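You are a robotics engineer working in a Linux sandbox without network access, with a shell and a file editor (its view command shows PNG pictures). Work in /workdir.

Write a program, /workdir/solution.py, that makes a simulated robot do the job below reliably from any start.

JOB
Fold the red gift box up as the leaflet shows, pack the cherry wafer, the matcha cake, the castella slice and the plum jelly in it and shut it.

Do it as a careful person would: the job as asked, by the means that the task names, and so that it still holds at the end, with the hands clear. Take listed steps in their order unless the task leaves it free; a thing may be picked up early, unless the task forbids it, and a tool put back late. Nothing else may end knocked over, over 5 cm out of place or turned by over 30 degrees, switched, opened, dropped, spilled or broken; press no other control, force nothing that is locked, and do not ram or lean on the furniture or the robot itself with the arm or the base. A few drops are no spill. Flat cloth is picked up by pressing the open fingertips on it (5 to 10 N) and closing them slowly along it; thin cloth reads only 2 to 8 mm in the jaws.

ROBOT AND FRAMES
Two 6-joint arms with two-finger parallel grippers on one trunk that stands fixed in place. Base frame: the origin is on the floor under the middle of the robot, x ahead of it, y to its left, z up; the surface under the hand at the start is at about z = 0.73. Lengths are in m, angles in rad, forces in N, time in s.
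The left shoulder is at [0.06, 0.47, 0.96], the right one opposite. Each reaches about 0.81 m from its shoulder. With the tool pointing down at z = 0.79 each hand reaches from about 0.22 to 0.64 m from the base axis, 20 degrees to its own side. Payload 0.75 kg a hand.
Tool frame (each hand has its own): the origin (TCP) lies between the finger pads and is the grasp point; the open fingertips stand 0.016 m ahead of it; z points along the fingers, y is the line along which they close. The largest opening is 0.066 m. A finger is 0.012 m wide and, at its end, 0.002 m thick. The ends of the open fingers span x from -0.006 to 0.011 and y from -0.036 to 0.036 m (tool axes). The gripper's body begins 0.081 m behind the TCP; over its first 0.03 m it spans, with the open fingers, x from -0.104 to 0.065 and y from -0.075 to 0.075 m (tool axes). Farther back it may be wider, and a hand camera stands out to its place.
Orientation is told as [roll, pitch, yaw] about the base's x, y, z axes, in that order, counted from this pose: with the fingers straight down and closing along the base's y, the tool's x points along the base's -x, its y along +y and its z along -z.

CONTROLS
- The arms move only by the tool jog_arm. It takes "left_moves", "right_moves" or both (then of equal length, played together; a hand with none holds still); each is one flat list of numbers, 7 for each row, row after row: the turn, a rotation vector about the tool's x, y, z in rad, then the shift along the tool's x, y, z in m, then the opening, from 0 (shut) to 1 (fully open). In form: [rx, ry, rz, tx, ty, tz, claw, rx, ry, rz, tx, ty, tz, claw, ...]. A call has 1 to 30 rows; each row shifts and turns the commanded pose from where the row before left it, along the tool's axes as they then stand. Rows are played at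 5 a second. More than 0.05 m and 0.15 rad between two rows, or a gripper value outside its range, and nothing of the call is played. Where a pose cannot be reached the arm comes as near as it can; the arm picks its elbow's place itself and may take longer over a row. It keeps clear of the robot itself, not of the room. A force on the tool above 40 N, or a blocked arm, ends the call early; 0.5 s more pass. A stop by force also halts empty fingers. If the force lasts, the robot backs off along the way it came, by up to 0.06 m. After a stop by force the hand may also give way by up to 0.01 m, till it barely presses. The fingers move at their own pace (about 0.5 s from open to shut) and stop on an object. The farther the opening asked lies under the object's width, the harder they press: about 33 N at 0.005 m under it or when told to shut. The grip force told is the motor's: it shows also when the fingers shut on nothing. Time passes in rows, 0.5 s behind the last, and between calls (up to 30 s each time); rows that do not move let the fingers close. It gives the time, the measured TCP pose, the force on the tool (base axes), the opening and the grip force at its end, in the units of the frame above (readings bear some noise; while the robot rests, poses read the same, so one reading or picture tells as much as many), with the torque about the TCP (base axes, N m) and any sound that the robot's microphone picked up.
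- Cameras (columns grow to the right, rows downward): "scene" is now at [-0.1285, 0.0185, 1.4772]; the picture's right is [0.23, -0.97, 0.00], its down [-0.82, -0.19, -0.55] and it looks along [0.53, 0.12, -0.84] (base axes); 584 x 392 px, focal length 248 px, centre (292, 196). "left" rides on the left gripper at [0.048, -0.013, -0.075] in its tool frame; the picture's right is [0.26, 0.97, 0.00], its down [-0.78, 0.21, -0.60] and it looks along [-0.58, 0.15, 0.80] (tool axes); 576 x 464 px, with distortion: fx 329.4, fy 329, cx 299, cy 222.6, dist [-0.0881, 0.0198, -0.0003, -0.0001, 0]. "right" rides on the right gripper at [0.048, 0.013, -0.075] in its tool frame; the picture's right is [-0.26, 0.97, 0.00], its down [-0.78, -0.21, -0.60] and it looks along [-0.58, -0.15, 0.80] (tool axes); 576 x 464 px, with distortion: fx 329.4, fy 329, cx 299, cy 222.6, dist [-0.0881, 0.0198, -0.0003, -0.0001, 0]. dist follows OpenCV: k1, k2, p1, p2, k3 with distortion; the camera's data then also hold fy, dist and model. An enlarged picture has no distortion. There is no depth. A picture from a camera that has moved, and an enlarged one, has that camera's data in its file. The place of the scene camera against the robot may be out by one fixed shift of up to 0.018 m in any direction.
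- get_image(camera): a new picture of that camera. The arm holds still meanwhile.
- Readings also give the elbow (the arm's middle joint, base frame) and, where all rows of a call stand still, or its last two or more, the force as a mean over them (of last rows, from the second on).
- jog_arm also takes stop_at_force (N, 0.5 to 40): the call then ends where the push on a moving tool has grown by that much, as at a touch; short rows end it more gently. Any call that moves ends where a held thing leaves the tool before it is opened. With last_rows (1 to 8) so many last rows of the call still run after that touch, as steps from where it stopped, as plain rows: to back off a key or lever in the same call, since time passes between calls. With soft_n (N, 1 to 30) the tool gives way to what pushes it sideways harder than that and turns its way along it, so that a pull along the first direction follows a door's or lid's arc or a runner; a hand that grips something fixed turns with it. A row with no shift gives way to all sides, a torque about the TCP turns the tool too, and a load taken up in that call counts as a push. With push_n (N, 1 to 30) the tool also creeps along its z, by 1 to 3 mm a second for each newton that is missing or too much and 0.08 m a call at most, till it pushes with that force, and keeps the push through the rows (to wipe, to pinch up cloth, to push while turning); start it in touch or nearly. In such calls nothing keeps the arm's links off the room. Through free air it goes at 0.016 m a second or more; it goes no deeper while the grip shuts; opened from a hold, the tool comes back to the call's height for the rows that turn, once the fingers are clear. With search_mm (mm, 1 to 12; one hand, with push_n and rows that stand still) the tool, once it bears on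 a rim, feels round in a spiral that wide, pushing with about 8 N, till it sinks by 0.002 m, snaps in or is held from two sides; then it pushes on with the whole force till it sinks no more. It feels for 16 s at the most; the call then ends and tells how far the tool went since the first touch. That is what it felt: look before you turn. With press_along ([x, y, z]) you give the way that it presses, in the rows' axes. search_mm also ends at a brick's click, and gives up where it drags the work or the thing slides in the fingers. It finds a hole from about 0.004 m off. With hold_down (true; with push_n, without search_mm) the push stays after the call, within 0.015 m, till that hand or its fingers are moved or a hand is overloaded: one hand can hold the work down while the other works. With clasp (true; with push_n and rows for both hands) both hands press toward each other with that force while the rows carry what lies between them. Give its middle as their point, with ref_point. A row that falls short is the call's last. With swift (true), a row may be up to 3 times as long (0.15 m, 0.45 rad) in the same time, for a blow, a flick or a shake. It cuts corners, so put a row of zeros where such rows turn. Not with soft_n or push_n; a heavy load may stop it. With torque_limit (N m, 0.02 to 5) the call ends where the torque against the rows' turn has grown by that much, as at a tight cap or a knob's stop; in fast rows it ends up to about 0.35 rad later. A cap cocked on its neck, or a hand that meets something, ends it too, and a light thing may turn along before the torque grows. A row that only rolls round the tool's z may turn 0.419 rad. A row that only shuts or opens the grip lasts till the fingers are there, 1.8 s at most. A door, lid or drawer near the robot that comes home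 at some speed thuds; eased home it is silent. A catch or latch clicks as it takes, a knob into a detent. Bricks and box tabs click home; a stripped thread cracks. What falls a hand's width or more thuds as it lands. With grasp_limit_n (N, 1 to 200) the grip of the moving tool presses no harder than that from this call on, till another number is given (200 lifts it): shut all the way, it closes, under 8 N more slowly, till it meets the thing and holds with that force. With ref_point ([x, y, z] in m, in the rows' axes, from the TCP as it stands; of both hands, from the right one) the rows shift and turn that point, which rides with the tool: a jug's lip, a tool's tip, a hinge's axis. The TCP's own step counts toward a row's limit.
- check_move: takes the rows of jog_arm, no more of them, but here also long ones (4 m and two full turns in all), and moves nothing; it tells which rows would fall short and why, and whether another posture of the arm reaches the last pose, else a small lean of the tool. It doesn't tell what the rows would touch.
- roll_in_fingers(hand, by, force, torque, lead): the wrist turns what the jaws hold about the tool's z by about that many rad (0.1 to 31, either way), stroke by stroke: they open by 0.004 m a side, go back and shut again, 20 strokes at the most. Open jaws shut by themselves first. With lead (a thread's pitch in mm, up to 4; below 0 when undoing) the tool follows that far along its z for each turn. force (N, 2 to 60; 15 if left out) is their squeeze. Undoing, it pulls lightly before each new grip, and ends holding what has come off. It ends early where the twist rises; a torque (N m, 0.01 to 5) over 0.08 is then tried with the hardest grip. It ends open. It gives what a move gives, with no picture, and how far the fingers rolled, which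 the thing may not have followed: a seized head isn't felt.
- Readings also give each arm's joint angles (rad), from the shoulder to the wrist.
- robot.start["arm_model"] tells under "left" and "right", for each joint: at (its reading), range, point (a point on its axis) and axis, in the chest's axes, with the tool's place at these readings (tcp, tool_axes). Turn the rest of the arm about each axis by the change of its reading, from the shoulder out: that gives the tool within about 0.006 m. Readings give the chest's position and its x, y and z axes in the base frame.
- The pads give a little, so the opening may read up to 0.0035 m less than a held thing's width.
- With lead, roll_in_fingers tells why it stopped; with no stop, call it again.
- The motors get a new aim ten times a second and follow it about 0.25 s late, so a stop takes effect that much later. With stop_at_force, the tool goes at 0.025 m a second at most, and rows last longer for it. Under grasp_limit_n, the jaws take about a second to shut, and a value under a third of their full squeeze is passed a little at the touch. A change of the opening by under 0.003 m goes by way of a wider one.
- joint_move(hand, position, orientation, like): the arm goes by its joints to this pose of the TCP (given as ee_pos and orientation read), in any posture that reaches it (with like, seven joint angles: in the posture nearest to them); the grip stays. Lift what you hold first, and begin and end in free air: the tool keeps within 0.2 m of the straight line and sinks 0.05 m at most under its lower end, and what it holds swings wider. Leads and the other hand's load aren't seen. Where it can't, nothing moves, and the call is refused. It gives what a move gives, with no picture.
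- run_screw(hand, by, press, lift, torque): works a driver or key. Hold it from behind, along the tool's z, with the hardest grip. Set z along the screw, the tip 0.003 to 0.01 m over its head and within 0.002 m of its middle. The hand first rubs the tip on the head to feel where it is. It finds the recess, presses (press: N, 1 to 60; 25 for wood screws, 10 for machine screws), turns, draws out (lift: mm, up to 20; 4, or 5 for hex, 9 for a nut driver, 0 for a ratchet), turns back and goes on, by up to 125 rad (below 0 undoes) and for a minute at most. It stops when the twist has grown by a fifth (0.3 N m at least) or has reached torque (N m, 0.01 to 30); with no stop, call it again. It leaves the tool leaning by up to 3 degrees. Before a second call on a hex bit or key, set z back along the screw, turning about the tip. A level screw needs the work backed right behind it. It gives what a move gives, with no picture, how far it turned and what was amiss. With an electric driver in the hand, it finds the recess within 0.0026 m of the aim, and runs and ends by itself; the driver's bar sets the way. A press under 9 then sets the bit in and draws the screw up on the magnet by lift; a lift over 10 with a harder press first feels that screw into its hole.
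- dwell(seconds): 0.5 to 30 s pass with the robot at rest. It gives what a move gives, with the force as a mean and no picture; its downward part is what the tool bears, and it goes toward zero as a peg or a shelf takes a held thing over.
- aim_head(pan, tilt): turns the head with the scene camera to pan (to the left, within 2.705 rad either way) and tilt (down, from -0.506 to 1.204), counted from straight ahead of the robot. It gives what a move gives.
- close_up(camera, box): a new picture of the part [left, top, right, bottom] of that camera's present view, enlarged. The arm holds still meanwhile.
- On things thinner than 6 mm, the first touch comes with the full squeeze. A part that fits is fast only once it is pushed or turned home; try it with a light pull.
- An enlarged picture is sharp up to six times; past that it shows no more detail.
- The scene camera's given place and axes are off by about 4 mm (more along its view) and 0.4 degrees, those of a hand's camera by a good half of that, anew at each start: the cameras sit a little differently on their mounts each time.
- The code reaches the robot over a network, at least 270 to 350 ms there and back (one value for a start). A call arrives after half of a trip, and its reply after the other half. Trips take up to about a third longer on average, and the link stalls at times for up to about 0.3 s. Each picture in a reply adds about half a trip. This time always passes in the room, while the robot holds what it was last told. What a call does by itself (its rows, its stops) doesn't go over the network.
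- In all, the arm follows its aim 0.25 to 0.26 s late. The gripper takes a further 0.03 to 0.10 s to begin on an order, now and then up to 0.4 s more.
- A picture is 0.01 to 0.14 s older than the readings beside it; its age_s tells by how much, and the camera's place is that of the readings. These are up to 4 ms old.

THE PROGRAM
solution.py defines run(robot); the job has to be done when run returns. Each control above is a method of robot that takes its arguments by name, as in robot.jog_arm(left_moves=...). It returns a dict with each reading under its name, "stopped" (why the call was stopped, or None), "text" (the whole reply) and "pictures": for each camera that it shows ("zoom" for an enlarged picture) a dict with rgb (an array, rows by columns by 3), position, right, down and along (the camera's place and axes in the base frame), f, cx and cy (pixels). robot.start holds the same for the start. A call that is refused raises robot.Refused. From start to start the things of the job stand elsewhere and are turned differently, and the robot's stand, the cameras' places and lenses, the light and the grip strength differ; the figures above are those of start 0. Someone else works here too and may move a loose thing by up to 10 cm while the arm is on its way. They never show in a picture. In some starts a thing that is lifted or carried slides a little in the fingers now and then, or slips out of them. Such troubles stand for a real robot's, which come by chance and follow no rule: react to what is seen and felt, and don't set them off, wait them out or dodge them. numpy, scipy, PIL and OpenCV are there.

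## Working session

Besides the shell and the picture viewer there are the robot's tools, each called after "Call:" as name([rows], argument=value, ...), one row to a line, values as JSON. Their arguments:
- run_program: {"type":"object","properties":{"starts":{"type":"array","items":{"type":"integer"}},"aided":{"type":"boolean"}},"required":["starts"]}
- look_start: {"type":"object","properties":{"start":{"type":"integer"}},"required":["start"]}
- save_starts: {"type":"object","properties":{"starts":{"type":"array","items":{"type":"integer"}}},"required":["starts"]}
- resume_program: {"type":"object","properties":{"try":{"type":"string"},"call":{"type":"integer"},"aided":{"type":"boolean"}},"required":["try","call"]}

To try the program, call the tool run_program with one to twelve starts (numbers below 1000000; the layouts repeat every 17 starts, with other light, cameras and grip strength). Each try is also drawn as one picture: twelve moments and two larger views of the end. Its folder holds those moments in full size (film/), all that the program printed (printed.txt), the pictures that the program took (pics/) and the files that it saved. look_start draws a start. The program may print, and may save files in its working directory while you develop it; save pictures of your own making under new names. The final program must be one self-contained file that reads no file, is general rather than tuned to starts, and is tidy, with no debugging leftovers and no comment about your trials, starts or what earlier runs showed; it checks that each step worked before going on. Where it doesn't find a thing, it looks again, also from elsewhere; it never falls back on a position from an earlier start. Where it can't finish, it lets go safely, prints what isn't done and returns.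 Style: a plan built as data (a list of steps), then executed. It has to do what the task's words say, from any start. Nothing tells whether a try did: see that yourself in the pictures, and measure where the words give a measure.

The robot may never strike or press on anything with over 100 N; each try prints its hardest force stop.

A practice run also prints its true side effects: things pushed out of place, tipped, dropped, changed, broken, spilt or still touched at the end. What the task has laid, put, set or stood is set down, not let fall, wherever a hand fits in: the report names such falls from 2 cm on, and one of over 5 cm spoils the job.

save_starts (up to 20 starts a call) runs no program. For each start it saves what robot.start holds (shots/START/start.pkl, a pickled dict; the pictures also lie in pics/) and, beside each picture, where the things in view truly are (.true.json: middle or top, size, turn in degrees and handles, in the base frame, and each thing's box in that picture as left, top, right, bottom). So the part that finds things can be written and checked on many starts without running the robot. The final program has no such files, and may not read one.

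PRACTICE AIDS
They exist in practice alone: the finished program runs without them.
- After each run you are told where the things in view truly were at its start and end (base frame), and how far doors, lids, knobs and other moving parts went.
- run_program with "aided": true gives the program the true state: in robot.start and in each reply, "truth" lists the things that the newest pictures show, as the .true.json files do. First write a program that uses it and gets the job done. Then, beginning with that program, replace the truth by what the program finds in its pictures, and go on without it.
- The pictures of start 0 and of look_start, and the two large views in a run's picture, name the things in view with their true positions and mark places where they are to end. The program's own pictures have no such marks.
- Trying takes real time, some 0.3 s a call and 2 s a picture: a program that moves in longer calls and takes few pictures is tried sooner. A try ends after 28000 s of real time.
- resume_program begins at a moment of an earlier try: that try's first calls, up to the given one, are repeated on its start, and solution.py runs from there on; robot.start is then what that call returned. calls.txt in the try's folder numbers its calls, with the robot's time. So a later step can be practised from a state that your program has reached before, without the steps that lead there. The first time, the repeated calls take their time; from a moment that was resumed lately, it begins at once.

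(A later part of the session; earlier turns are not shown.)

```bash
cd /workdir; cat src/d_calibrate.py src/e_robot.py src/f_box.py src/f_sight.py
```

```text
from c_vision import *  # DEV
# ------------------------------------------------------------- calibration

# Outline of an open finger's end as the hand's camera sees it (tool axes, mm, the +y finger).
FINGER_EDGES = np.array([[(12.4, 42.6, -4), (8.5, 35.2, 16)],
                         [(8.5, 33.0, 16), (-1.2, 33.0, 16)],
                         [(-1.2, 33.0, 16), (-10.9, 36.0, -4)]]) * MM
ERROR_SPREAD = np.r_[[0.012] * 3, [0.04] * 3, [0.008] * 3, [0.002] * 3, [0.003] * 3, [0.006] * 2]
# Views of the blank for calibration: lean away from the shoulder, lean sideways, roll (degrees), aim in x and y.
LOOKS = [(0, 0, 0, 0.0, 0.06), (0, -15, 65, -0.02, 0.10), (15, 30, 60, 0.02, 0.03), (20, 35, -30, 0.04, 0.06),
         (-10, 10, -80, -0.02, 0.12), (5, -30, -100, -0.04, 0.10), (15, -35, -20, -0.04, 0.02)]


def finger_mask(view, arm):
    """Where the open fingers hide a hand camera's picture."""
    hull = np.array([(10, 32, 18), (-4, 32, 18), (-26, 38, -60), (10, 37, 18), (30, 60, -48), (-26, 60, -60)]) * MM
    tcp, rot = arm.chain(arm.q)[:2]
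    mask = np.zeros(view.rgb.shape[:2], np.uint8)
    for s in (1, -1):
        pixels = view.project(tcp + hull * (1, s, 1) @ rot.T, view.told)
        cv2.fillConvexPoly(mask, cv2.convexHull(np.clip(pixels, -3000, 3000).astype(np.int32)), 1)
    return cv2.dilate(mask, np.ones((17, 17))) > 0


def hand_camera(arm, q, told, error=None):
    """True pose of a hand's camera, from the pose told with its picture."""
    error = arm.error if error is None else error
    tcp, rot = arm.chain(q)[:2]
    true_tcp, true_rot = arm.true_tool(q, error)
    return (true_tcp + true_rot @ (rot.T @ (told[0] - tcp) + error[9:12]),
            true_rot @ turn(error[12:15]) @ rot.T @ told[1])


def finger_residual(arm, shots):
    """A function of the arm's errors: how far the fingers' ends lie from where the pictures show them."""
    q, view = shots[0]["q"], shots[0]["view"]
    bright = np.percentile([s["view"].smooth.max(2) for s in shots], 75, axis=0)
    along = np.linspace(0.2, 0.8, 5)[:, None]
    ends = np.array([edge * (1, s, 1) for s in (1, -1) for edge in FINGER_EDGES])
    points = np.concatenate([a + along * (b - a) for a, b in ends])
    heading = np.repeat([unit(b - a) for a, b in ends], len(along), 0)

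    def pixels(error, points=points):
        tcp, rot = arm.true_tool(q, error)
        return view.project(tcp + points @ rot.T, hand_camera(arm, q, view.told, error))

    first = pixels(np.zeros(17))
    normals = (pixels(np.zeros(17), points + MM * heading) - first)[:, ::-1] * (-1, 1)
    normals /= np.linalg.norm(normals, axis=1, keepdims=True)
    normals *= np.repeat((1, -1), len(points) // 2)[:, None]
    steps = np.arange(-20, 20.1, 0.5)
    profile = view.sample(bright, first[:, None] + steps[:, None] * normals[:, None], 0.0)
    rise = profile[:, 4:] - profile[:, :-4]
    good = rise.max(1) > 25
    found = first + normals * steps[2:-2][rise.argmax(1)][:, None]
    return lambda error: ((pixels(error) - found) * normals).sum(1) * good / 3.0


def pose_residual(shot, pose, place):
    """How badly a camera's pose and the blank's place agree with what a picture showed, in spreads."""
    spin = turn(UP * (shot["place"][2] - place[2]))
    position = spin @ (pose[0] - vec(place[0], place[1], 0)) + vec(*shot["place"][:2], 0)
    return shot["weight"] @ np.r_[position - shot["pose"][0], turn_of(spin @ pose[1] @ shot["pose"][1].T)]


def measure_pose(view, pose, place, search):
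    """Pose of a camera against the blank, with its weight; None if the picture doesn't tell."""
    tries = [np.zeros(6)]
    if search:
        tries += [np.r_[0, 0, 0, pose[1] @ vec(a, b, 0)] for a, b in 0.07 * vec((1, 0), (-1, 0), (0, 1), (0, -1))]
    best = None
    for x in tries:
        fit = fit_blank(view, lambda x: (nudged(pose, x), place), x, np.repeat((0.03, 0.12), 3),
                        (40, 28, 18, 10, 5, 3, 3) if search else (14, 8, 4, 3))
        if best is None or fit[2] > best[2]:
            best = fit
        if best[3] > 0.85:
            break
    x, info, agree, share = best
    if agree < 50 or share < 0.6:
        return None
    doubt = 2.0 * np.linalg.inv(info) + np.diag(np.repeat((0.4 * MM, 0.001), 3) ** 2)
    return dict(view=view, pose=nudged(pose, x), place=place, share=share,
                weight=np.linalg.cholesky(np.linalg.inv(doubt)).T)


def leaning(arm, p, out, sideways=0.0, roll=0.0):
    """Tool axes at p: leaning away from the shoulder and towards the robot's front, then rolled (degrees)."""
    away = unit((p - arm.shoulder) * (1, 1, 0))
    across = np.cross(UP, away)
    z = unit(away * np.tan(np.radians(out)) + arm.side * across * np.tan(np.radians(sideways)) - UP)
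    return axes(z, across) @ turn(UP * np.radians(-arm.side * roll))
from d_calibrate import *  # DEV
# ------------------------------------------------------ looking and moving

GAZES = ((0.0, 0.93), (0.0, 0.8), (0.3, 0.93), (-0.3, 0.93))       # pan and tilt of the head


class Bench:
    """The robot at its table: calibrated hands and cameras."""

    def __init__(self, robot):
        self.robot = robot
        self.hands = Hands(robot)
        self.scene_error = np.zeros(6)
        self.scene = None
        for name in HANDS:
            self.hands[name].read_camera(*View(robot.start["pictures"][name]).told)

    def picture(self, camera):
        reply = self.robot.get_image(camera=camera)
        view = View(reply["pictures"][camera])
        if camera == "scene":
            view.place, view.rot = nudged(view.told, self.scene_error)
            self.scene = view
        else:
            arm = self.hands[camera]
            arm.read_camera(*view.told)
            view.place, view.rot = hand_camera(arm, arm.q, view.told)
            view.hidden = finger_mask(view, arm)
        return view

    def close_up(self, points, margin=8):
        """An enlarged scene picture that shows these points."""
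        pixels = self.scene.project(points)
        low, high = pixels.min(0) - margin, pixels.max(0) + margin
        size = self.scene.size * np.clip(((high - low) / self.scene.size).max(), 1 / 6, 1)
        corner = np.clip((low + high - size) / 2, 0, self.scene.size - size)
        reply = self.robot.close_up(camera="scene", box=[int(a) for a in (*corner, *(corner + size))])
        view = View(reply["pictures"]["zoom"])
        view.place, view.rot = nudged(view.told, self.scene_error)
        return view

    def rest_way(self, name):
        arm = self.hands[name]
        p = vec(0.30, 0.43 * arm.side, 0.96)
        return Way(p, DOWNWARD, JAW, speed=0.24)

    def park(self, names=HANDS):
        paths = {}
        for name in names:
            way = self.hands[name].way
            lifted = way.but(p=vec(*way.p[:2], max(way.p[2], 0.88)), force=np.zeros(3), speed=0.2)
            paths[name] = [lifted, self.rest_way(name)]
        self.hands.move(paths)

    def find_blank(self):
        """The flat blank's place, with the enlarged picture that showed it and the camera's pose against it."""
        for pan, tilt in GAZES:
            self.robot.aim_head(pan=pan, tilt=tilt)
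            place = rough_blank(self.picture("scene"))
            if place is None:
                continue
            view = self.close_up(laid(place, BLANK))
            place = fit_blank(view, lambda x: ((view.place, view.rot), x), place, vec(0.05, 0.05, 0.2),
                              (20, 12, 8, 5))[0]
            shot = measure_pose(view, (view.place, view.rot), place, False)
            if shot:
                return shot
        raise Trouble("the flat box is not to be seen")

    def look_round(self, name, place):
        """Pictures of the blank from one hand in many postures; its errors are fitted as they come."""
        arm, shots = self.hands[name], []
        middle = laid(place, vec(0, 0.06))
        for out, sideways, roll, dx, dy in LOOKS:
            aim = middle + vec(dx, arm.side * dy, 0)
            rot = leaning(arm, aim, out, sideways, roll)
            p = aim - rot @ vec(-0.055, 0, 0.12)
            way = Way(vec(p[0], p[1], max(p[2], 0.84)), rot, JAW, speed=0.2)
            while np.linalg.norm(way.p - 0.21 * rot[:, 2] - arm.shoulder) > 0.56:
                way = way.but(0.02 * unit((arm.shoulder - way.p) * (1, 1, 0)))
            self.hands.move({name: [way, way]})
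            view = self.picture(name)
            shot = measure_pose(view, (view.place, view.rot), place, True)
            if shot:
                shots.append(dict(shot, q=arm.q))
                arm.error = solve(lambda e: self.arm_residual(arm, shots, e, place), arm.error, 1e-5, 2)[0]
        return shots

    @staticmethod
    def arm_residual(arm, shots, error, place):
        return np.concatenate([pose_residual(s, hand_camera(arm, s["q"], s["view"].told, error), place)
                               for s in shots] + [error / ERROR_SPREAD])

    def calibrate(self):
        """Fit the errors of both arms and all cameras, using the flat blank as the target; gives its place."""
        self.scene_error = np.zeros(6)
        for name in HANDS:
            self.hands[name].error = np.zeros(17)
            self.hands.jump(name, self.rest_way(name))
        scene, shots = self.find_blank(), {}
        place, view = scene["place"], scene["view"]
        for name in HANDS:
            shots[name] = self.look_round(name, place)
            self.park([name])
        if np.abs((self.find_blank()["place"] - place) * (1, 1, 0.2)).max() > 1.5 * MM:
            raise Trouble("the box was moved while the hands looked at it")
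        if min(map(len, shots.values())) < 4:
            raise Trouble("a hand's camera saw too little of the box")
        arms = [self.hands[name] for name in HANDS]
        fingers = [finger_residual(arm, shots[arm.name]) for arm in arms]

        def residual(x):
            parts = [pose_residual(scene, nudged(view.told, x[3:9]), x[:3]), x[3:9] / np.repeat((0.012, 0.006), 3)]
            for arm, finger, error in zip(arms, fingers, x[9:].reshape(2, -1)):
                gaps = finger(error)
                parts += [self.arm_residual(arm, shots[arm.name], error, x[:3]), gaps / (1 + gaps ** 2) ** 0.25]
            return np.concatenate(parts)

        x = solve(residual, np.r_[place, self.scene_error, arms[0].error, arms[1].error], 1e-5, 5)[0]
        print('calib', np.round(x[:3], 4), 'scene', np.round(x[3:9] * 1e3, 1), 'chi', np.sum(residual(x) ** 2), len(residual(x)), 'shots', [len(a) for a in shots.values()])  # DEV
        self.scene_error = x[3:9]
        for arm, error in zip(arms, x[9:].reshape(2, -1)):
            arm.error = error
            arm.way = Way(*arm.tip(), arm.way.gap)
        return x[:3]
from e_robot import *  # DEV
# ----------------------------------------------------------------- the box

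def both(half):
    """A symmetric outline from its half with positive u."""
    return half + [(-u, v) for u, v in half[::-1]]


# Each panel of the flat blank: its parent, a point of its crease, the way out from there, and its outline (mm).
PANELS = {
    "floor": (None, (0, 0), (0, 0), both([(91.6, -81.7), (91.6, 81.6)])),
    "front wall": ("floor", (0, -81.7), (0, -1), both([(92.5, -81.7), (93.4, -130)])),
    "wall top": ("front wall", (0, -130), (0, -1), both([(89.3, -130), (88.9, -136.5)])),
    "inner wall": ("wall top", (0, -136.5), (0, -1), both([(88.9, -136.5), (86.3, -183.2)])),
    "back wall": ("floor", (0, 81.6), (0, 1), both([(91.7, 81.6), (91.7, 129.4)])),
    "lid": ("back wall", (0, 129.4), (0, 1), both([(87.9, 129.4), (87.9, 282.6)])),
    "flap": ("lid", (0, 282.6), (0, 1), both([(82.4, 282.6), (70.8, 323.3)])),
}
for _side, _s in (("near", -1), ("far", 1)):
    for _name, _parent, _point, _out, _outline in (
            ("side", "floor", (91.6, 0), (1, 0), [(91.6, -79), (139.9, -79), (139.9, 79), (91.6, 79)]),
            ("front ear", _side + " side", (91.6, -78.2), (0, -1),
             [(95.2, -78.2), (95.2, -138.6), (128.1, -138.6), (138, -118.5), (138, -78.2)]),
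            ("back ear", _side + " side", (91.6, 78.2), (0, 1),
             [(95.1, 78.2), (95.1, 134.1), (127.9, 134.1), (138, 113.9), (138, 78.2)]),
            ("wing", "lid", (87, 220), (1, 0),
             [(87, 276.7), (127.3, 261.1), (127.3, 180.3), (118.7, 163.3), (108.6, 148.7), (99.6, 140.4),
              (87, 136.7)])):
        PANELS[_side + " " + _name] = (_parent, (_s * _point[0], _point[1]), (_s * _out[0], _out[1]),
                                       [(_s * u, v) for u, v in _outline])


class Box:
    """The box as it lies: the floor's place and the angle of each crease (degrees).

    The lid lies to the robot's left (side 1) or right (side -1). Places are told as if it lay to the left, and u runs
    away from the robot, so that both cases read the same."""

    def __init__(self, side, place, angles=None):
        self.side, self.place = side, np.array(place, float)
        self.angles = dict.fromkeys(PANELS, 0.0) if angles is None else dict(angles)
        self.front_hand, self.lid_hand = HANDS[::-side]
        self.basis = turn(UP * place[2]) * vec(1, side, 1)[:, None]
        self.origin = vec(place[0], side * place[1], TABLE)
        self.frames = {"floor": (self.basis, self.origin + UP * CARD / 2)}

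    def at(self, place):
        return Box(self.side, place, self.angles)

    def moved(self, shift):
        return self.at(self.place + shift * (1, self.side, 0))

    def bent(self, changes):
        return Box(self.side, self.place, {**self.angles, **changes})

    def point(self, u, v, z=0.0):
        return self.origin + self.basis @ vec(u, v, z) * MM

    def tipped(self, way, v, angle):
        """A waypoint after turning about the line across the box at v; over 0 degrees the box's front end rises."""
        return way.turned(self.point(0, v), np.cross(self.basis[:, 2], self.basis[:, 1]) * np.radians(angle))

    def frame(self, name):
        """Rotation and shift that take a panel's flat points (m, from the card's middle plane) to the base frame."""
        if name not in self.frames:
            parent, point, out, _ = PANELS[name]
            rot, shift = self.frame(parent)
            pivot, step = vec(*point, 0) * MM, turn(vec(out[1], -out[0], 0) * np.radians(self.angles[name]))
            self.frames[name] = (rot @ step, shift + rot @ (pivot - step @ pivot))
        return self.frames[name]

    def pinch(self, name, at, heading, facing=1):
        """Shut jaws on a panel: their ends at a point of the flat blank, pointing along a heading in it."""
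        rot, shift = self.frame(name)
        z, x = rot @ unit((*heading, 0)), facing * rot @ unit((heading[1], -heading[0], 0))
        return Way(rot @ vec(*at, 0) * MM + shift, np.stack([x, np.cross(z, x), z], 1), speed=0.08)

    def rim(self, count=3):
        """So many points along each edge of each panel."""
        outlines = [self.outline(name) for name in PANELS]
        return np.concatenate([o + k / count * (np.roll(o, 1, 0) - o) for o in outlines for k in range(count)])

    def outline(self, name):
        rot, shift = self.frame(name)
        return np.array(PANELS[name][3]) * MM @ rot[:, :2].T + shift
from f_box import *  # DEV
# --------------------------------------------- finding the part-folded box

UTMOST = 104                                    # degrees: no crease rests farther bent than this
SHADES = 24                                     # kinds of pixel: so many shades of red, then these three
GREEN, CREAM, ELSE = SHADES, SHADES + 1, SHADES + 2
BARE, CUT = len(PANELS), len(PANELS) + 1        # parts of a drawing: each panel's face, then these two
SHADING = 0.5 * np.minimum(np.abs(np.subtract.outer(*[np.arange(SHADES)] * 2)) / 4, 1)
PLAIN = np.clip(np.arange(SHADES) / 6 - 0.6, 0.1, 1)    # the darkest reds may be the card's shadow on the table
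MISMATCH = np.array([[0.0] * SHADES + [1.0, 1.4, 0.3]] * len(PANELS)
                    + [[*PLAIN, 0.0, 1.1, 0.3], [0.6] * SHADES + [1.0, 0.0, 0.25]])


def cut_edges(name):
    """Which edges of a panel's outline are cut, not creased."""
    outline = np.array(PANELS[name][3])
    middles = (outline + np.roll(outline, -1, 0)) / 2
    creases = [(point, out) for other, (parent, point, out, _) in PANELS.items() if parent and name in (other, parent)]
    return np.all([np.abs((middles - point) @ out) > 2 for point, out in creases], 0)


CUTS = [cut_edges(name) for name in PANELS]


def table_green(view):
    """Mask of what has the table's green."""
    tint = np.log((view.smooth[..., 1] + 8) / (view.smooth[..., 0] + 8))
    light = view.smooth[..., 1]
    bright = (light > 0.6 * np.percentile(light, 90)) & ~view.card()
    if not bright.any():
        return bright
    return (tint > 0.45 * np.median(tint[bright])) & (light > 0.42 * np.median(light[bright]))


class Sight:
    """Fits a box to a picture by drawing it and counting the pixels that don't suit their part of the drawing."""

    def __init__(self, view):
        self.view = view
        green, yellow = table_green(view) & ~sweet_mask(view, "matcha cake"), view.smooth[..., :2].sum(2)
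        cream = yellow > 1.06 * cv2.morphologyEx(yellow, cv2.MORPH_OPEN, np.ones((9, 9)))
        shade = np.clip(np.log(view.smooth[..., 0] / 255 + 1e-3) / 0.09 + SHADES, 0, SHADES - 1)
        self.kinds = np.select([view.card(), green, cream & (yellow > 0.55 * np.percentile(yellow, 90))],
                               [shade, GREEN, CREAM], ELSE).astype(np.uint8)

    def back_to_front(self, corners, normals):
        """An order of the panels in which none hides a later one."""
        heights = np.stack([(outline @ normals.T).T[:, [0] * (8 - len(outline)) + list(range(len(outline)))]
                            for outline in corners], 1)
        heights -= np.diagonal(heights[..., 0])[:, None, None]
        over = (heights.min(2) > -2.5 * MM) | (heights.max(2) < 2.5 * MM).T
        waits, order = (over & ~over.T).astype(int), []
        for _ in corners:
            order.append(np.argmin(waits.sum(0)))
            waits[order[-1]] = 0
            waits[order[-1], order[-1]] = 99
        return order

    def draw(self, box):
        drawing = np.full(self.kinds.shape, BARE, np.uint8)
        corners = [box.outline(name) for name in PANELS]
        normals = np.array([box.frame(name)[0][:, 2] for name in PANELS])
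        normals *= np.sign(((self.view.place - [outline[0] for outline in corners]) * normals).sum(1))[:, None]
        for k in self.back_to_front(corners, normals):
            slab = corners[k] + normals[k] * vec(1, -1)[:, None, None] * CARD / 2
            face, back = np.round((self.view.project(slab) - 0.5) * 16).astype(np.int32)
            cv2.fillConvexPoly(drawing, cv2.convexHull(np.vstack([face, back])), int(k), 8, 4)
            for a in np.flatnonzero(CUTS[k]) - len(face):
                cv2.fillConvexPoly(drawing, np.array([face[a], face[a + 1], back[a + 1], back[a]]), CUT, 8, 4)
            cv2.fillConvexPoly(drawing, face, int(k), 8, 4)
        return drawing

    def counts(self, box):
        return cv2.calcHist([self.draw(box), self.kinds], [0, 1], None, MISMATCH.shape,
                            [0, MISMATCH.shape[0], 0, MISMATCH.shape[1]])

    def cost(self, box):
        counts = self.counts(box)
        return (counts * MISMATCH).sum() + (counts[:BARE, :SHADES] @ SHADING).min(1).sum()

    def misfit(self, box):
        """The share of the box's pixels that show the table, or card just beside it."""
        drawn = (self.draw(box) != BARE).astype(np.uint8)
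        beside = cv2.dilate(drawn, np.ones((15, 15))) > drawn
        wrong = ((drawn > 0) & (self.kinds == GREEN)).sum() + (beside & (self.kinds > 6) & (self.kinds < SHADES)).sum()
        return wrong / drawn.sum() if drawn.any() else 1.0

    def search(self, box, spread):
        """The box shifted, and turned by up to so many degrees, to where its outline covers the red best."""
        def small(mask):
            return cv2.resize(mask.astype(np.float32), None, fx=0.5, fy=0.5, interpolation=cv2.INTER_AREA)

        red, middle, best = small(self.kinds < SHADES), box.point(0, 60), (0.0, box)
        red = cv2.copyMakeBorder(red, *[40] * 4, cv2.BORDER_CONSTANT)
        for angle in np.radians(np.arange(-spread, spread + 1, 4)):
            turned = box.at(box.place + (0, 0, angle))
            turned = turned.moved(middle - turned.point(0, 60))
            shape = small(self.draw(turned) != BARE)
            shape = (2 * shape - cv2.dilate(shape, np.ones((7, 7)))) / max(shape.sum(), 1)
            x, y, w, h = cv2.boundingRect((shape != 0).astype(np.uint8))
            if w:
                _, score, _, at = cv2.minMaxLoc(cv2.matchTemplate(red, shape[y:y + h, x:x + w], cv2.TM_CCORR))
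                if score > best[0]:
                    pixel = self.view.project(middle) + 2 * (vec(*at) - (x, y) - 40)
                    best = (score, turned.moved(self.view.on_level(pixel, TABLE) - middle))
        return best[1]

    def scan(self, box, names):
        """The box where it lies, with some creases at the angles that suit the picture best."""
        return min((box.bent(dict(zip(names, angles))) for angles in product(range(0, 91, 15), repeat=len(names))),
                   key=self.cost)

    def edge_shifts(self, box, other):
        """How far, in pixels, points on the cut edges move across these edges from one drawing to another."""
        shifts = []
        for name, cut in zip(PANELS, CUTS):
            ends, moved = (self.view.project(each.outline(name)) for each in (box, other))
            along, move = np.roll(ends, -1, 0) - ends, moved - ends
            across = along[:, ::-1] * (1, -1) / np.sqrt(np.linalg.norm(along, axis=1, keepdims=True) + 1e-9)
            shifts += [((move + s * (np.roll(move, -1, 0) - move)) * across).sum(1)[cut] for s in (0.2, 0.8)]
        return np.concatenate(shifts)

    def fit(self, box, loose, scanned=()):
        """The box's place and the angles of the loose creases; the scanned ones may be at any angle."""
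        first = np.r_[box.place, [box.angles[name] for name in loose]]
        trust = np.array([0.0] * 3 + [1.5 if name in scanned else 5.0 for name in loose])
        units = np.r_[MM, MM, 0.006, [2.0] * len(loose)]

        def made(x):
            return Box(box.side, x[:3], {**box.angles, **dict(zip(loose, x[3:]))})

        def cost(x):
            return self.cost(made(x)) + trust @ np.abs(x - first) + 1e3 * np.maximum(x[3:] - UTMOST, 0).sum()

        def descend(x, steps, sizes):
            least = cost(x)
            for size, step in product(sizes, steps):
                for move in (size * step, -size * step):
                    while (less := cost(x + move)) < least:
                        x, least = x + move, less
            return x

        def coupled(x, count):
            """Steps of one of the first so many values each, which the others make up for as well as they can."""
            jac = np.stack([self.edge_shifts(made(x), made(x + step)) for step in np.diag(units)[:count]], 1)
            spread = np.linalg.inv(jac.T @ jac + np.diag(1 + 20 * trust[:count]))
            return np.pad(spread / np.diag(spread)[:, None], ((0, 0), (0, len(x) - count))) * units

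        def sweep(x, names, reach):
            for name in names:
                k, least = 3 + loose.index(name), -45 if "ear" in name.split() else 0
                angles = np.arange(max(x[k] - reach, least), min(x[k] + reach, UTMOST), 2)
                x = min([x] + [np.r_[x[:k], a, x[k + 1:]] for a in angles], key=cost)
            return x

        def refine(x, sizes):
            return descend(x, [*coupled(x, len(x)), *np.diag(units)], sizes)

        sides = [name for name in ("near side", "far side") if name in loose and box.angles[name] > 10]
        x = descend(first, [*coupled(first, 3), *np.diag(units)[:3]], (4, 2, 1))
        for _ in range(2):
            x = refine(sweep(sweep(x, scanned, 150), sides, 24), (2, 1))
        kick = np.r_[3 * MM * np.cos(x[2]), 3 * MM * np.sin(x[2]), np.zeros(len(x) - 2)]
        x = min([x] + [refine(sweep(x + s * kick, sides, 10), (1,)) for s in (1, -1) if sides], key=cost)
        return made(refine(x, (0.5,)))
```

```bash
cd /workdir; cat src/g_ways.py src/h_plan.py src/i_work.py
```

```text
from f_sight import *  # DEV
# ------------------------------------------------- the ways of the fingers

WIDTH = {"side": 48.3, "wing": 40.3, "flap": 40.7, "wall": 46.7}     # mm, from a panel's crease to its free edge
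STEM = {"front wall": 54.8, "back wall": 154.3}                     # mm by which further panels lengthen it
SPAN = 183.2                                                        # mm between the sides' creases
DEPTH = 18                                                          # mm of a panel that the jaws take
FORK = 62                                                           # mm between the fingers astride the lid's crease
SCOOP = 48                                                          # degrees at which the jaws take a lying panel


class Crease:
    """A crease that lies on the table, as one hand works on it.

    Places are in mm: inward from the crease, along it from the spot worked at, and up from the table."""

    def __init__(self, box, name, hand, spot=0.0, along=1, lean=30):
        _, point, out, _ = PANELS[name]
        run = np.abs(vec(out[1], out[0], 0))
        self.name, self.hand, self.lean = name, hand, lean
        self.origin = box.point(*(vec(*point, 0) + spot * run))
        self.basis = box.basis @ np.stack([-vec(*out, 0), along * run, UP], 1)
        self.width = WIDTH[name.split()[-1]]
        self.stem = STEM.get(name, 0.0)

    def axes(self, x, z):
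        x, z = self.basis @ x, self.basis @ z
        return np.stack([x, np.cross(z, x), z], 1)

    def upright(self, angle):
        """Tool axes in the plane of the panel when it stands at this angle."""
        out, along = vec(-cosd(angle), 0, sind(angle)), vec(0, 1, 0)
        return self.axes(-along * cosd(self.lean) - out * sind(self.lean),
                         along * sind(self.lean) - out * cosd(self.lean))

    def way(self, inward, up, rot, gap=0.0, finger=0, along=0.0, push=0.0, down=0.0, speed=0.06, x=TIP[0]):
        """A waypoint for the end of the outer finger (-1), the inner one (1) or their middle (0); gap in mm."""
        sense = finger * np.sign(rot[:, 1] @ self.basis[:, 0])
        return Way(self.origin + self.basis @ vec(inward, along, up) * MM, rot, gap * MM,
                   self.basis @ vec(push, 0, -down), speed, vec(x, sense * gap * MM / 2, TIP[2]))

    def heave(self, top, push=5.0):
        """The outer fingertip presses on a flat side's edge and so swings the blank up about the other side's crease."""
        def way(out, up, angle=0.0, push=0.0, down=0.0, speed=0.03):
            x, radius = unit((0.12, -1, -0.05)), SPAN + self.width + out       # the corner that leads is the lower one
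            rot = self.axes(x, unit(np.cross(x, vec(-cosd(10 - angle / 2), 0, -sind(10 - angle / 2)))))
            return self.way(SPAN - radius * cosd(angle), up + radius * sind(angle), rot, 66, -1,
                            push=push * cosd(angle), down=down + push * sind(angle), speed=speed, x=8.5 * MM)

        return [way(6, 40, speed=0.2), way(6, 8, speed=0.1), way(6, 0), way(6, 0, down=3), way(0, 0, push=push, down=3),
                way(0, 0, push=push, down=1.5), way(0, 0, push=push), way(0, 1, 3, push, -1)] + [
                    way(0, 1, a, push, -1, 0.06) for a in np.linspace(10, top, 5)]

    def slip_under(self, angle=0.0, depth=9.0, low=8.0):
        """The open jaws come down before the edge of a panel that is off the table, and pass round it."""
        edge, rot = -self.stem - self.width * cosd(angle), self.upright(SCOOP)
        low += 5 * abs(rot[2, 0])               # the finger's lower corner is to clear the table
        return [self.way(edge - 20, 70, rot, 66, -1, speed=0.2), self.way(edge - 14, low + 5, rot, 66, -1, speed=0.1),
                self.way(edge + depth, low, rot, 66, -1, speed=0.04)]

    def scoop(self):
        """With the outer finger under its edge, the jaws shut on a flat panel and so bend it up."""
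        under = self.slip_under()[-1]
        return [under, under.but(gap=0.016), self.holding(25, 0).but(rot=under.rot, speed=0.02),
                self.holding(SCOOP, 20).but(speed=0.03)]

    def lift(self, angle):
        """The outer finger carries the edge of a bent panel up along its arc, and the jaws shut on it."""
        return [self.way(11 * cosd(SCOOP) - self.width * cosd(a), self.width * sind(a) - 11 * sind(SCOOP),
                         self.upright(SCOOP), gap, -1, speed=0.04)
                for a, gap in zip(np.linspace(angle + 5, SCOOP - 3, 4), (66, 50, 34, 18))
                ] + [self.holding(SCOOP).but(speed=0.03)]

    def holding(self, angle, stem=None, gap=0.0):
        """The jaws on the last panel, which stands at this angle; the panels before it at the angle `stem`."""
        stem, r = angle if stem is None else stem, self.width - DEPTH
        return self.way(-self.stem * cosd(stem) - r * cosd(angle), 1.5 + self.stem * sind(stem) + r * sind(angle),
                        self.upright(angle), gap, speed=0.08)

    def bend(self, start, end):
        return [self.holding(a) for a in np.linspace(start, end, int(abs(end - start) / 12) + 2)]

    def flatten(self, start, top):
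        """The open jaws come down astride a standing panel, and the outer finger lays it over."""
        def way(a, off=0.0, up=0.0, load=0.0):
            tool, r = np.clip(a, 70, 100), self.width - 11
            edge = max(tool - a, 0) / 20        # until the panel leans inward, the finger bears on its edge
            a -= 6 * min(edge, 1)
            return self.way(-r * cosd(a) - 1.5 * sind(a) - off, 1.5 + r * sind(a) - 1.5 * cosd(a) + up,
                            self.upright(tool), 40, -1, push=load * sind(a), down=-load * cosd(a), speed=0.05)

        return [way(start, 14, 30).but(speed=0.15), way(start, 14)] + [
            way(a, load=1.5) for a in np.linspace(start, top, int((top - start) / 12) + 2)]

    def angle_under(self, point, rot):
        """The angle of a panel on which the finger's end at this point presses."""
        inward, up = (self.basis.T @ (point - self.origin))[::2] / MM
        return np.degrees(np.arctan2(up - 3 - 5 * abs(rot[2, 0]), -inward))

    def roll(self, bent):
        """The inner finger rolls the inner wall over; towards the end the outer one backs the front wall.

        If the inner wall is bent already, the outer finger brings the front wall up instead."""
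        def way(front, top, inner, lean, gap):
            a = np.cumsum((front, top, inner))
            inward = -cosd(a) @ (48.3, 6.5, 32) - 1.5 * sind(a[2])
            up = 1.5 + sind(a) @ (48.3, 6.5, 32) - 1.5 * cosd(a[2])
            return self.way(inward, up, self.upright(90 - lean), gap, 1, speed=0.04)

        def backing(inward, up, lean, gap, speed=0.03):
            return self.way(inward, up, self.upright(90 - lean), gap, -1, speed=speed)

        if bent:
            ways = [backing(-65, 70, 40, 66, 0.2), backing(-45, 25, 40, 66, 0.1)] + [
                backing(*row) for row in ((-22, 27, 40, 66), (-4, 35, 35, 60), (-1.5, 34, 20, 52), (-1.5, 32, 8, 46))]
        else:
            ways = [backing(-85, 100, 45, 0, 0.2), backing(-75, 68, 45, 0, 0.1)] + [way(*row) for row in (
                (62, 0, 0, 45, 0), (76, 2, 2, 45, 0), (89, 8, 8, 45, 0), (90, 22, 18, 38, 20), (90, 40, 22, 28, 46),
                (90, 58, 24, 20, 52), (90, 72, 30, 12, 52), (90, 86, 32, 4, 46))]
        return ways + [backing(-1.5, 29, 0, 32), backing(-1.5, 29, 0, 24)]

    def work_down(self):
        """The jaws open and shut on their way down the doubled front wall."""
        return [self.way(-1.5, up, self.upright(90), gap, -1, speed=0.03)
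                for gap, up in ((33, 27), (33, 21), (18, 21), (25, 20), (25, 13))]

    def squeeze(self):
        """The jaws, low on the doubled front wall, rock it while they shut, so that its tabs pass over the floor."""
        return [self.way(-1.5, 10, self.upright(96), 26, -1, speed=0.03)] + [
            self.way(4, 10, self.upright(a), speed=0.03) for a in (96, 96, 96, 93, 90, 87, 84, 84, 87, 90, 90, 90, 90)]

    def on_lid(self, wall, lid, far, tool, gap=0.0, off=0.0, load=0.0, finger=-1):
        """The outer fingertip on the lid's outside, `far` mm from its crease, with both creases at these angles."""
        a, off = wall + lid, off + 1.5
        return self.way(-47.8 * cosd(wall) - far * cosd(a) - off * sind(a),
                        1.5 + 47.8 * sind(wall) + far * sind(a) - off * cosd(a), self.upright(tool), gap, finger,
                        push=load * sind(a), down=-load * cosd(a), speed=0.08)

    def raise_lid(self):
        """The open jaws pass round the flap and the lid's end, and the outer finger carries the lid up."""
        _, before, under = self.slip_under()
        rows = ((6, 4, 143, 48), (14, 8, 138, 48), (24, 12, 128, 48), (36, 15, 118, 48), (48, 16, 112, 52),
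                (60, 16, 110, 60), (72, 16, 110, 66), (82, 16, 110, 70), (90, 18, 110, 72))
        return [before.but(self.basis @ vec(-55, 0, 55) * MM), before, under] + [self.on_lid(*row, 66) for row in rows]

    def shut_lid(self, wall, lid):
        """The upper finger pushes the lid over; in the end the lower one backs the back wall."""
        rows = ((wall, lid, 66, 25, 30), (wall, lid, 66, 25, 0), (wall / 2 + 45, lid / 2 + 6, 63, 25, 0),
                (90, max(lid, 14), 60, 28, 0), (90, max(lid, 30), 58, 36, 0), (90, max(lid, 45), 56, 44, 0))
        return [self.on_lid(*row[:4], FORK, row[4], 0.0 if row[4] else 1.5, 1) for row in rows] + [self.astride(60)]

    def astride(self, lid, load=1.5):
        """One fingertip on the lid and one behind the back wall."""
        behind = np.array([-2.0, 40.0])
        along, out = vec(-cosd(90 + lid), sind(90 + lid)), vec(-sind(90 + lid), -cosd(90 + lid))
        start = vec(0, 49.3) + 1.5 * out - behind
        far = -start @ along + np.sqrt(FORK ** 2 - (start @ out) ** 2)
        return self.on_lid(90, lid, far, np.degrees(np.arctan2(*(start + far * along))), FORK, 0, load, 1)

    def on_flap(self, lid, flap, off=0.0, load=0.0):
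        """Shut jaws, coming from the front, on the outside of the flap."""
        a, b = 90 + lid, 90 + lid + flap
        off += 3.0
        return self.way(-153.2 * cosd(a) - 27 * cosd(b) - off * sind(b),
                        49.3 + 153.2 * sind(a) + 27 * sind(b) - off * cosd(b),
                        self.upright(142), push=load * sind(b), down=-load * cosd(b), speed=0.04)


def ear_ways(box, name, facing, start, end):
    """The jaws, from above on an ear, turn it from one angle to another."""
    _, (u, v), _, _ = PANELS[name]
    return [box.bent({name: a}).pinch(name, (np.sign(u) * 121, v + np.sign(v) * 42), (-u, 0), facing)
            for a in np.linspace(start, end, int(abs(end - start) / 15) + 2)]


def topping(box, u, across, back, facing):
    """Shut fingertips on the doubled front wall, the hand leaning out across the box and back towards the lid."""
    z = -box.basis @ vec(np.sign(u) * np.tan(np.radians(across)), np.tan(np.radians(back)), 1)
    return [Way(box.point(u, -77, 54), axes(z, facing * box.basis[:, 0]), speed=0.03)]


def pressing(box, u, v, lean, heading):
    """Fingertips on the card, leaning towards a heading (degrees from the box's u axis)."""
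    towards = box.basis @ vec(cosd(heading), sind(heading), 0)
    return [Way(box.point(u, v, 5), axes(towards * sind(lean) - UP * cosd(lean), np.cross(UP, towards)), 0.03,
                speed=0.03)]
from g_ways import *  # DEV
# --------------------------------------------------- choosing how and where

# The gripper as balls: middles in tool axes and radii (mm).
BALLS = np.array([(-2, 0, -10, 14), (-5, 0, -35, 24), (-5, 0, -65, 30), (0, -55, -96, 23), (0, 0, -96, 30),
                  (0, 55, -96, 23), (55, 0, -72, 24), (-76, 0, -115, 33), (0, 0, -140, 40), (0, 0, -200, 35)]) * MM
FOREARM = 0.045
SLAB = (0.178, 0.845)       # the robot's own top plate ends at this x and lies under this z
# Places that the box may be slid to: x, y and yaw.
PLACES = np.array(list(product(np.arange(0.34, 0.49, 0.02), np.arange(-0.16, 0.11, 0.02),
                               np.radians(np.arange(-35, 21, 5)))))


def balls(tcp, rot):
    """Middles of the balls that make up the gripper."""
    return tcp[..., None, :] + BALLS[:, :3] @ np.swapaxes(rot, -1, -2)


def body(arm, tcp, rot):
    """Middles and radii of the balls that make up a gripper and its forearm along a path."""
    hand = balls(tcp, rot)
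    wrist, elbow = hand[:, -1:], arm.elbow(arm.postures(tcp, rot)[0][0])[:, None]
    middles = np.concatenate([hand, wrist + vec(0.15, 0.3, 0.5, 0.75)[:, None] * (elbow - wrist)], 1)
    return middles.reshape(-1, 3), np.tile(np.r_[BALLS[:, 3], [FOREARM] * 4], len(tcp))


def crowding(first, second):
    """How near two bodies come (over 1 is doubtful)."""
    return excess((cdist(first[0], second[0]) - first[1][:, None] - second[1]).min(), 0.035, 0.015)


class Move:
    """A hand's part in a step: build(box, *option) gives its path for each of some options."""

    def __init__(self, hand, build, *choices):
        self.hand, self.build, self.options = hand, build, list(product(*choices))
        self.option = self.options[0]

    def path(self, box):
        return self.build(box, *self.option)

    def trials(self, box):
        """The tool poses of each option, with those of coming and going."""
        paths = (self.build(box, *option) for option in self.options)
        return [poses([path[0].backed(), *path, path[-1].backed()]) for path in paths]


class Planner(Bench):
    """Picks, for the moves of a step, their options and the box's place so that the arms work at ease."""

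    def strain(self, name, tcp, rot):
        """How ill paths of tool poses suit an arm, the robot's own body and the table (over 1 is doubtful)."""
        middles = balls(tcp, rot)
        slab = (np.maximum(middles[..., 0] - SLAB[0], middles[..., 2] - SLAB[1]) - BALLS[:, 3]).min((-1, -2))
        table = (middles[..., 2] - TABLE - BALLS[:, 3])[..., 3:].min((-1, -2))
        things = self.room.gap(middles, BALLS[:, 3]).min((-1, -2))
        return (self.hands[name].postures(tcp, rot)[1].min(0) + excess(slab, 0.015, 0.002)
                + excess(table, 0.015, 0.004) + excess(things, 0.012, 0.002))

    def shifted(self, places):
        """Rotations and shifts that take the box from where it lies to each of some places."""
        side = self.box.side
        spins = turns(UP, side * (places[:, 2] - self.box.place[2]))
        return spins, places * (1, side, 0) + TABLE * UP - spins @ self.box.origin

    def cramp(self, places):
        """How ill the box fits on the table at each of some places (over 1 is doubtful)."""
        spins, shifts = self.shifted(places)
        points = self.box.rim() @ np.swapaxes(spins, 1, 2) + shifts[:, None]
        lid = spins @ self.box.point(0, 200) + shifts
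        return (excess(self.room.gap(points).min(1), 0.02, 0.008) + excess(points[..., 0].min(1), 0.2, 0.19)
                + excess(np.minimum(places[:, 0], lid[:, 0] + 0.02) - self.room.front, 0.08, 0.06))

    def weigh(self, moves, places, extra):
        """The least cost of some moves, with the place of the box and the options that give it."""
        spins, shifts = self.shifted(places)
        paths = [[(tcp @ np.swapaxes(spins, 1, 2) + shifts[:, None], spins[:, None] @ rot)
                  for tcp, rot in move.trials(self.box)] for move in moves]
        picks = np.array(list(product(*(range(len(own)) for own in paths))))
        total = extra + sum(np.array([self.strain(move.hand, *path) for path in own])[pick]
                            for move, own, pick in zip(moves, paths, picks.T))
        best = (np.inf, None, None)
        for pick, place in zip(*np.unravel_index(np.argsort(total, None)[:1500], total.shape)):
            cost = total[pick, place]
            if cost >= best[0]:
                break
            if len(moves) > 1:
                cost += crowding(*(body(self.hands[move.hand], own[k][0][place], own[k][1][place])
                                   for move, own, k in zip(moves[:2], paths, picks[pick])))
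            if cost < best[0]:
                best = (cost, places[place], [move.options[k] for move, k in zip(moves, picks[pick])])
        return best

    def choose(self, moves):
        """Give some moves their best options for the box where it lies; gives their cost."""
        cost, _, options = self.weigh(moves, self.box.place[None], 0.0)
        for move, option in zip(moves, options):
            move.option = option
        return cost

    def best_place(self, teams):
        """A place for the box that suits one of some teams of moves better than the present one, if there is any."""
        here = min(map(self.choose, teams))
        fit = self.cramp(PLACES)
        places, fit = PLACES[fit < 1.5], fit[fit < 1.5]
        if here < 0.7 or not len(places):
            return None
        away = places - self.box.place
        fit += np.linalg.norm(away * (2, 2, 0.4), axis=1)
        fit += np.maximum(self.cramp(places - away / 2) - self.cramp(self.box.place[None]) - 1, 0)
        cost, place, _ = min((self.weigh(team, places, fit) for team in teams), key=lambda best: best[0])
        print('  place', round(here, 1), '->', round(cost, 1), np.round(place * (1, 1, 57.3), 3))  # DEV
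        return place if cost < here - 0.5 else None
from h_plan import *  # DEV
# ---------------------------------------------------------------- handling

CLEAR = 0.86                # fingertips this high pass over the box and the trays
LEANS = (-30, -15, 0, 15, 30)
BOTH = (1, -1)
DRAG = 9.0                  # N with which the fingertips press on the blank to slide it


class Handler(Planner):
    """Finding, holding, pinching and sliding the box."""

    box = room = None
    misfit = 0.0            # how well the box's drawing suited the last picture of it
    locked = ()             # creases that the front wall holds fast

    def locate(self, scanned=()):
        """Find the box and what stands round it anew; the scanned creases may be at any angle."""
        self.rest(*HANDS)
        box, fits = self.box, []
        loose = [name for name in PANELS if name not in ("floor", *self.locked)]
        for _ in range(3):
            scene = self.picture("scene")
            if fits:
                box = Sight(scene).search(self.box, 40)
                scanned = [name for name in loose if name in scanned or abs(box.angles[name]) > 10]
            chain = [name for name in ("back wall", "lid") if name in scanned]
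            reach = [box.bent(dict(zip(chain, angles))).rim() for angles in product((0, 90), repeat=len(chain))]
            sight = Sight(self.close_up(np.vstack([box.rim(), *reach]), 14))
            guesses = [sight.search(box, 12)] + ([sight.scan(box, chain)] if chain else [])
            box = min((sight.fit(guess, loose, scanned) for guess in guesses), key=sight.cost)
            fits.append((sight.misfit(box), box))
            self.saw(sight, box, loose, scanned)  # DEV
            if fits[-1][0] < 0.015:
                break
        misfit, box = min(fits, key=lambda fit: fit[0])
        if misfit > 0.08:
            raise Trouble("the box is not to be seen")
        self.box, self.room = box, Room(scene, [box.outline(name) for name in PANELS])
        self.misfit = misfit

    def approach(self, name, path):
        """Swing a hand to above the start of a path; the first hand to come checks that the box is still there."""
        first, check = path[0], all(map(self.rests, HANDS))
        self.leave(name)
        self.hands.swing(name, [first.but(p=vec(*first.p[:2], max(first.p[2], CLEAR - 0.03)), force=np.zeros(3)),
                                *path])
        if check and Sight(self.close_up(self.box.rim())).misfit(self.box) > self.misfit + 0.03:
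            raise Trouble("the box has been moved")

    def leave(self, name):
        """Take a hand up and out of the work."""
        way = self.hands[name].way
        if way.p[2] < CLEAR - 0.035:
            free = way.but(force=np.zeros(3), speed=0.1)
            back = way.backed()
            self.hands.move({name: [free, back, back.but(p=vec(*back.p[:2], CLEAR - 0.03), speed=0.2)]})

    def rests(self, name):
        return np.linalg.norm(self.hands[name].way.p - self.rest_way(name).p) < 0.04

    def rest(self, *names):
        for name in names:
            if not self.rests(name):
                self.leave(name)
                self.hands.swing(name, [self.rest_way(name)])
            if self.hands[name].doubtful:
                self.hands.jump(name, self.rest_way(name))

    def retreat(self):
        """Let go and take both hands out of the work, whatever has happened."""
        for action, name in product((self.let_go, self.rest), HANDS):
            try:
                if self.hands[name].adrift:
                    self.hands.jump(name, self.hands[name].way.but(0.05 * UP))
                if not self.rests(name):
                    action(name)
            except (Trouble, self.robot.Refused):
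                if action == self.rest:
                    self.hands.jump(name, self.rest_way(name))

    def holder(self, name, us, vs):
        """The move that holds the card down at one of some points."""
        headings = (-60, -30, 0) if name == self.box.lid_hand else (0, 30, 60)
        return Move(name, pressing, us, vs, (8, 22, 36), headings)

    def press(self, move, force):
        way = move.path(self.box)[0]
        self.approach(move.hand, [way])
        self.hands.move({move.hand: [way.but(0.01 * UP, speed=0.2), way, way.but(force=-force * UP)]})

    def holds(self, name, thickness=CARD):
        """Whether the jaws lie flat on card of this thickness; if they sit askew they take a new grip."""
        arm = self.hands[name]
        for _ in range(2):
            if arm.width < thickness + 0.7 * MM:
                break
            shut = arm.way.but(p=arm.way.p + arm.way.rot @ (TIP - arm.way.at), at=TIP)
            self.hands.move({name: [shut.but(gap=thickness + 0.014)] * 3 + [shut] * 2})
        return thickness - 2 * MM < arm.width < thickness + 0.7 * MM

    def seize(self, move, thickness=CARD):
        """Pinch the panel at the start of a move's path."""
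        path = move.path(self.box)
        grip = path[0]
        wide = grip.but(gap=0.04)
        before = wide.backed()
        self.approach(move.hand, [before, *path])
        self.hands.move({move.hand: [before, wide, grip, grip]})
        if not self.holds(move.hand, thickness):
            raise Trouble("the %s hand did not get hold of the card" % move.hand)

    def let_go(self, name):
        way = self.hands[name].way
        self.hands.move({name: [way.but(gap=max(way.gap, 0.035))] * 2}, grasp_limit_n=200)
        self.leave(name)

    def slide(self, place):
        """Slide the box to a place by one of its standing sides."""
        def build(box, wall, spot, along, lean, hand):
            return [Crease(box.at(box.place + s * (place - box.place)), wall, hand, spot, along, lean)
                    .holding(box.angles[wall]) for s in np.linspace(0, 1, 6)]

        walls = [wall for wall in ("near side", "far side") if self.box.angles[wall] > 35]
        moves = [Move(name, build, walls, (-40, 0, 40), BOTH, LEANS, [name]) for name in HANDS]
        move = min(moves, key=lambda move: self.choose([move]))
        print('  slide', move.option, round(self.choose([move]), 1))  # DEV
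        self.seize(move)
        path = move.path(self.box)
        self.hands.move({move.hand: path + path[-1:]})
        self.box = self.box.at(place)
        self.let_go(move.hand)

    def drag(self, place):
        """Slide the flat blank to a place with both hands pressing on it."""
        start = self.box.place

        def build(box, u, v, lean, heading):
            return [pressing(box.at(start + s * (place - start)), u, v, lean, heading)[0].but(speed=0.06)
                    for s in np.linspace(0, 1, 5)]

        moves = [self.holder(self.box.front_hand, (-50, 0, 50), (-150, -100)),
                 self.holder(self.box.lid_hand, (-50, 0, 50), (150, 220))]
        for move in moves:
            move.build = build
        print('  drag', self.choose(moves), [m.option for m in moves])  # DEV
        for move in moves:
            self.press(move, DRAG)
        paths = {move.hand: move.path(self.box) for move in moves}
        self.hands.move({name: [way.but(force=DRAG * (0.35 * unit(path[-1].p - path[0].p + 1e-9) - UP)) for way in path]
                         + [path[-1].but(force=-DRAG * UP)] for name, path in paths.items()})
        self.box = self.box.at(place)

    def stage(self, *teams):
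        """Bring the box to where one of some teams of moves has it easy; gives that team, with its options chosen."""
        for _ in range(3):
            place = self.best_place(teams)
            if place is None:
                break
            (self.slide if self.box.angles["near side"] > 35 else self.drag)(place)
            self.locate()
        team = min(teams, key=self.choose)
        print('  staged', round(self.choose(team), 1), [m.option for m in team])  # DEV
        return team
```

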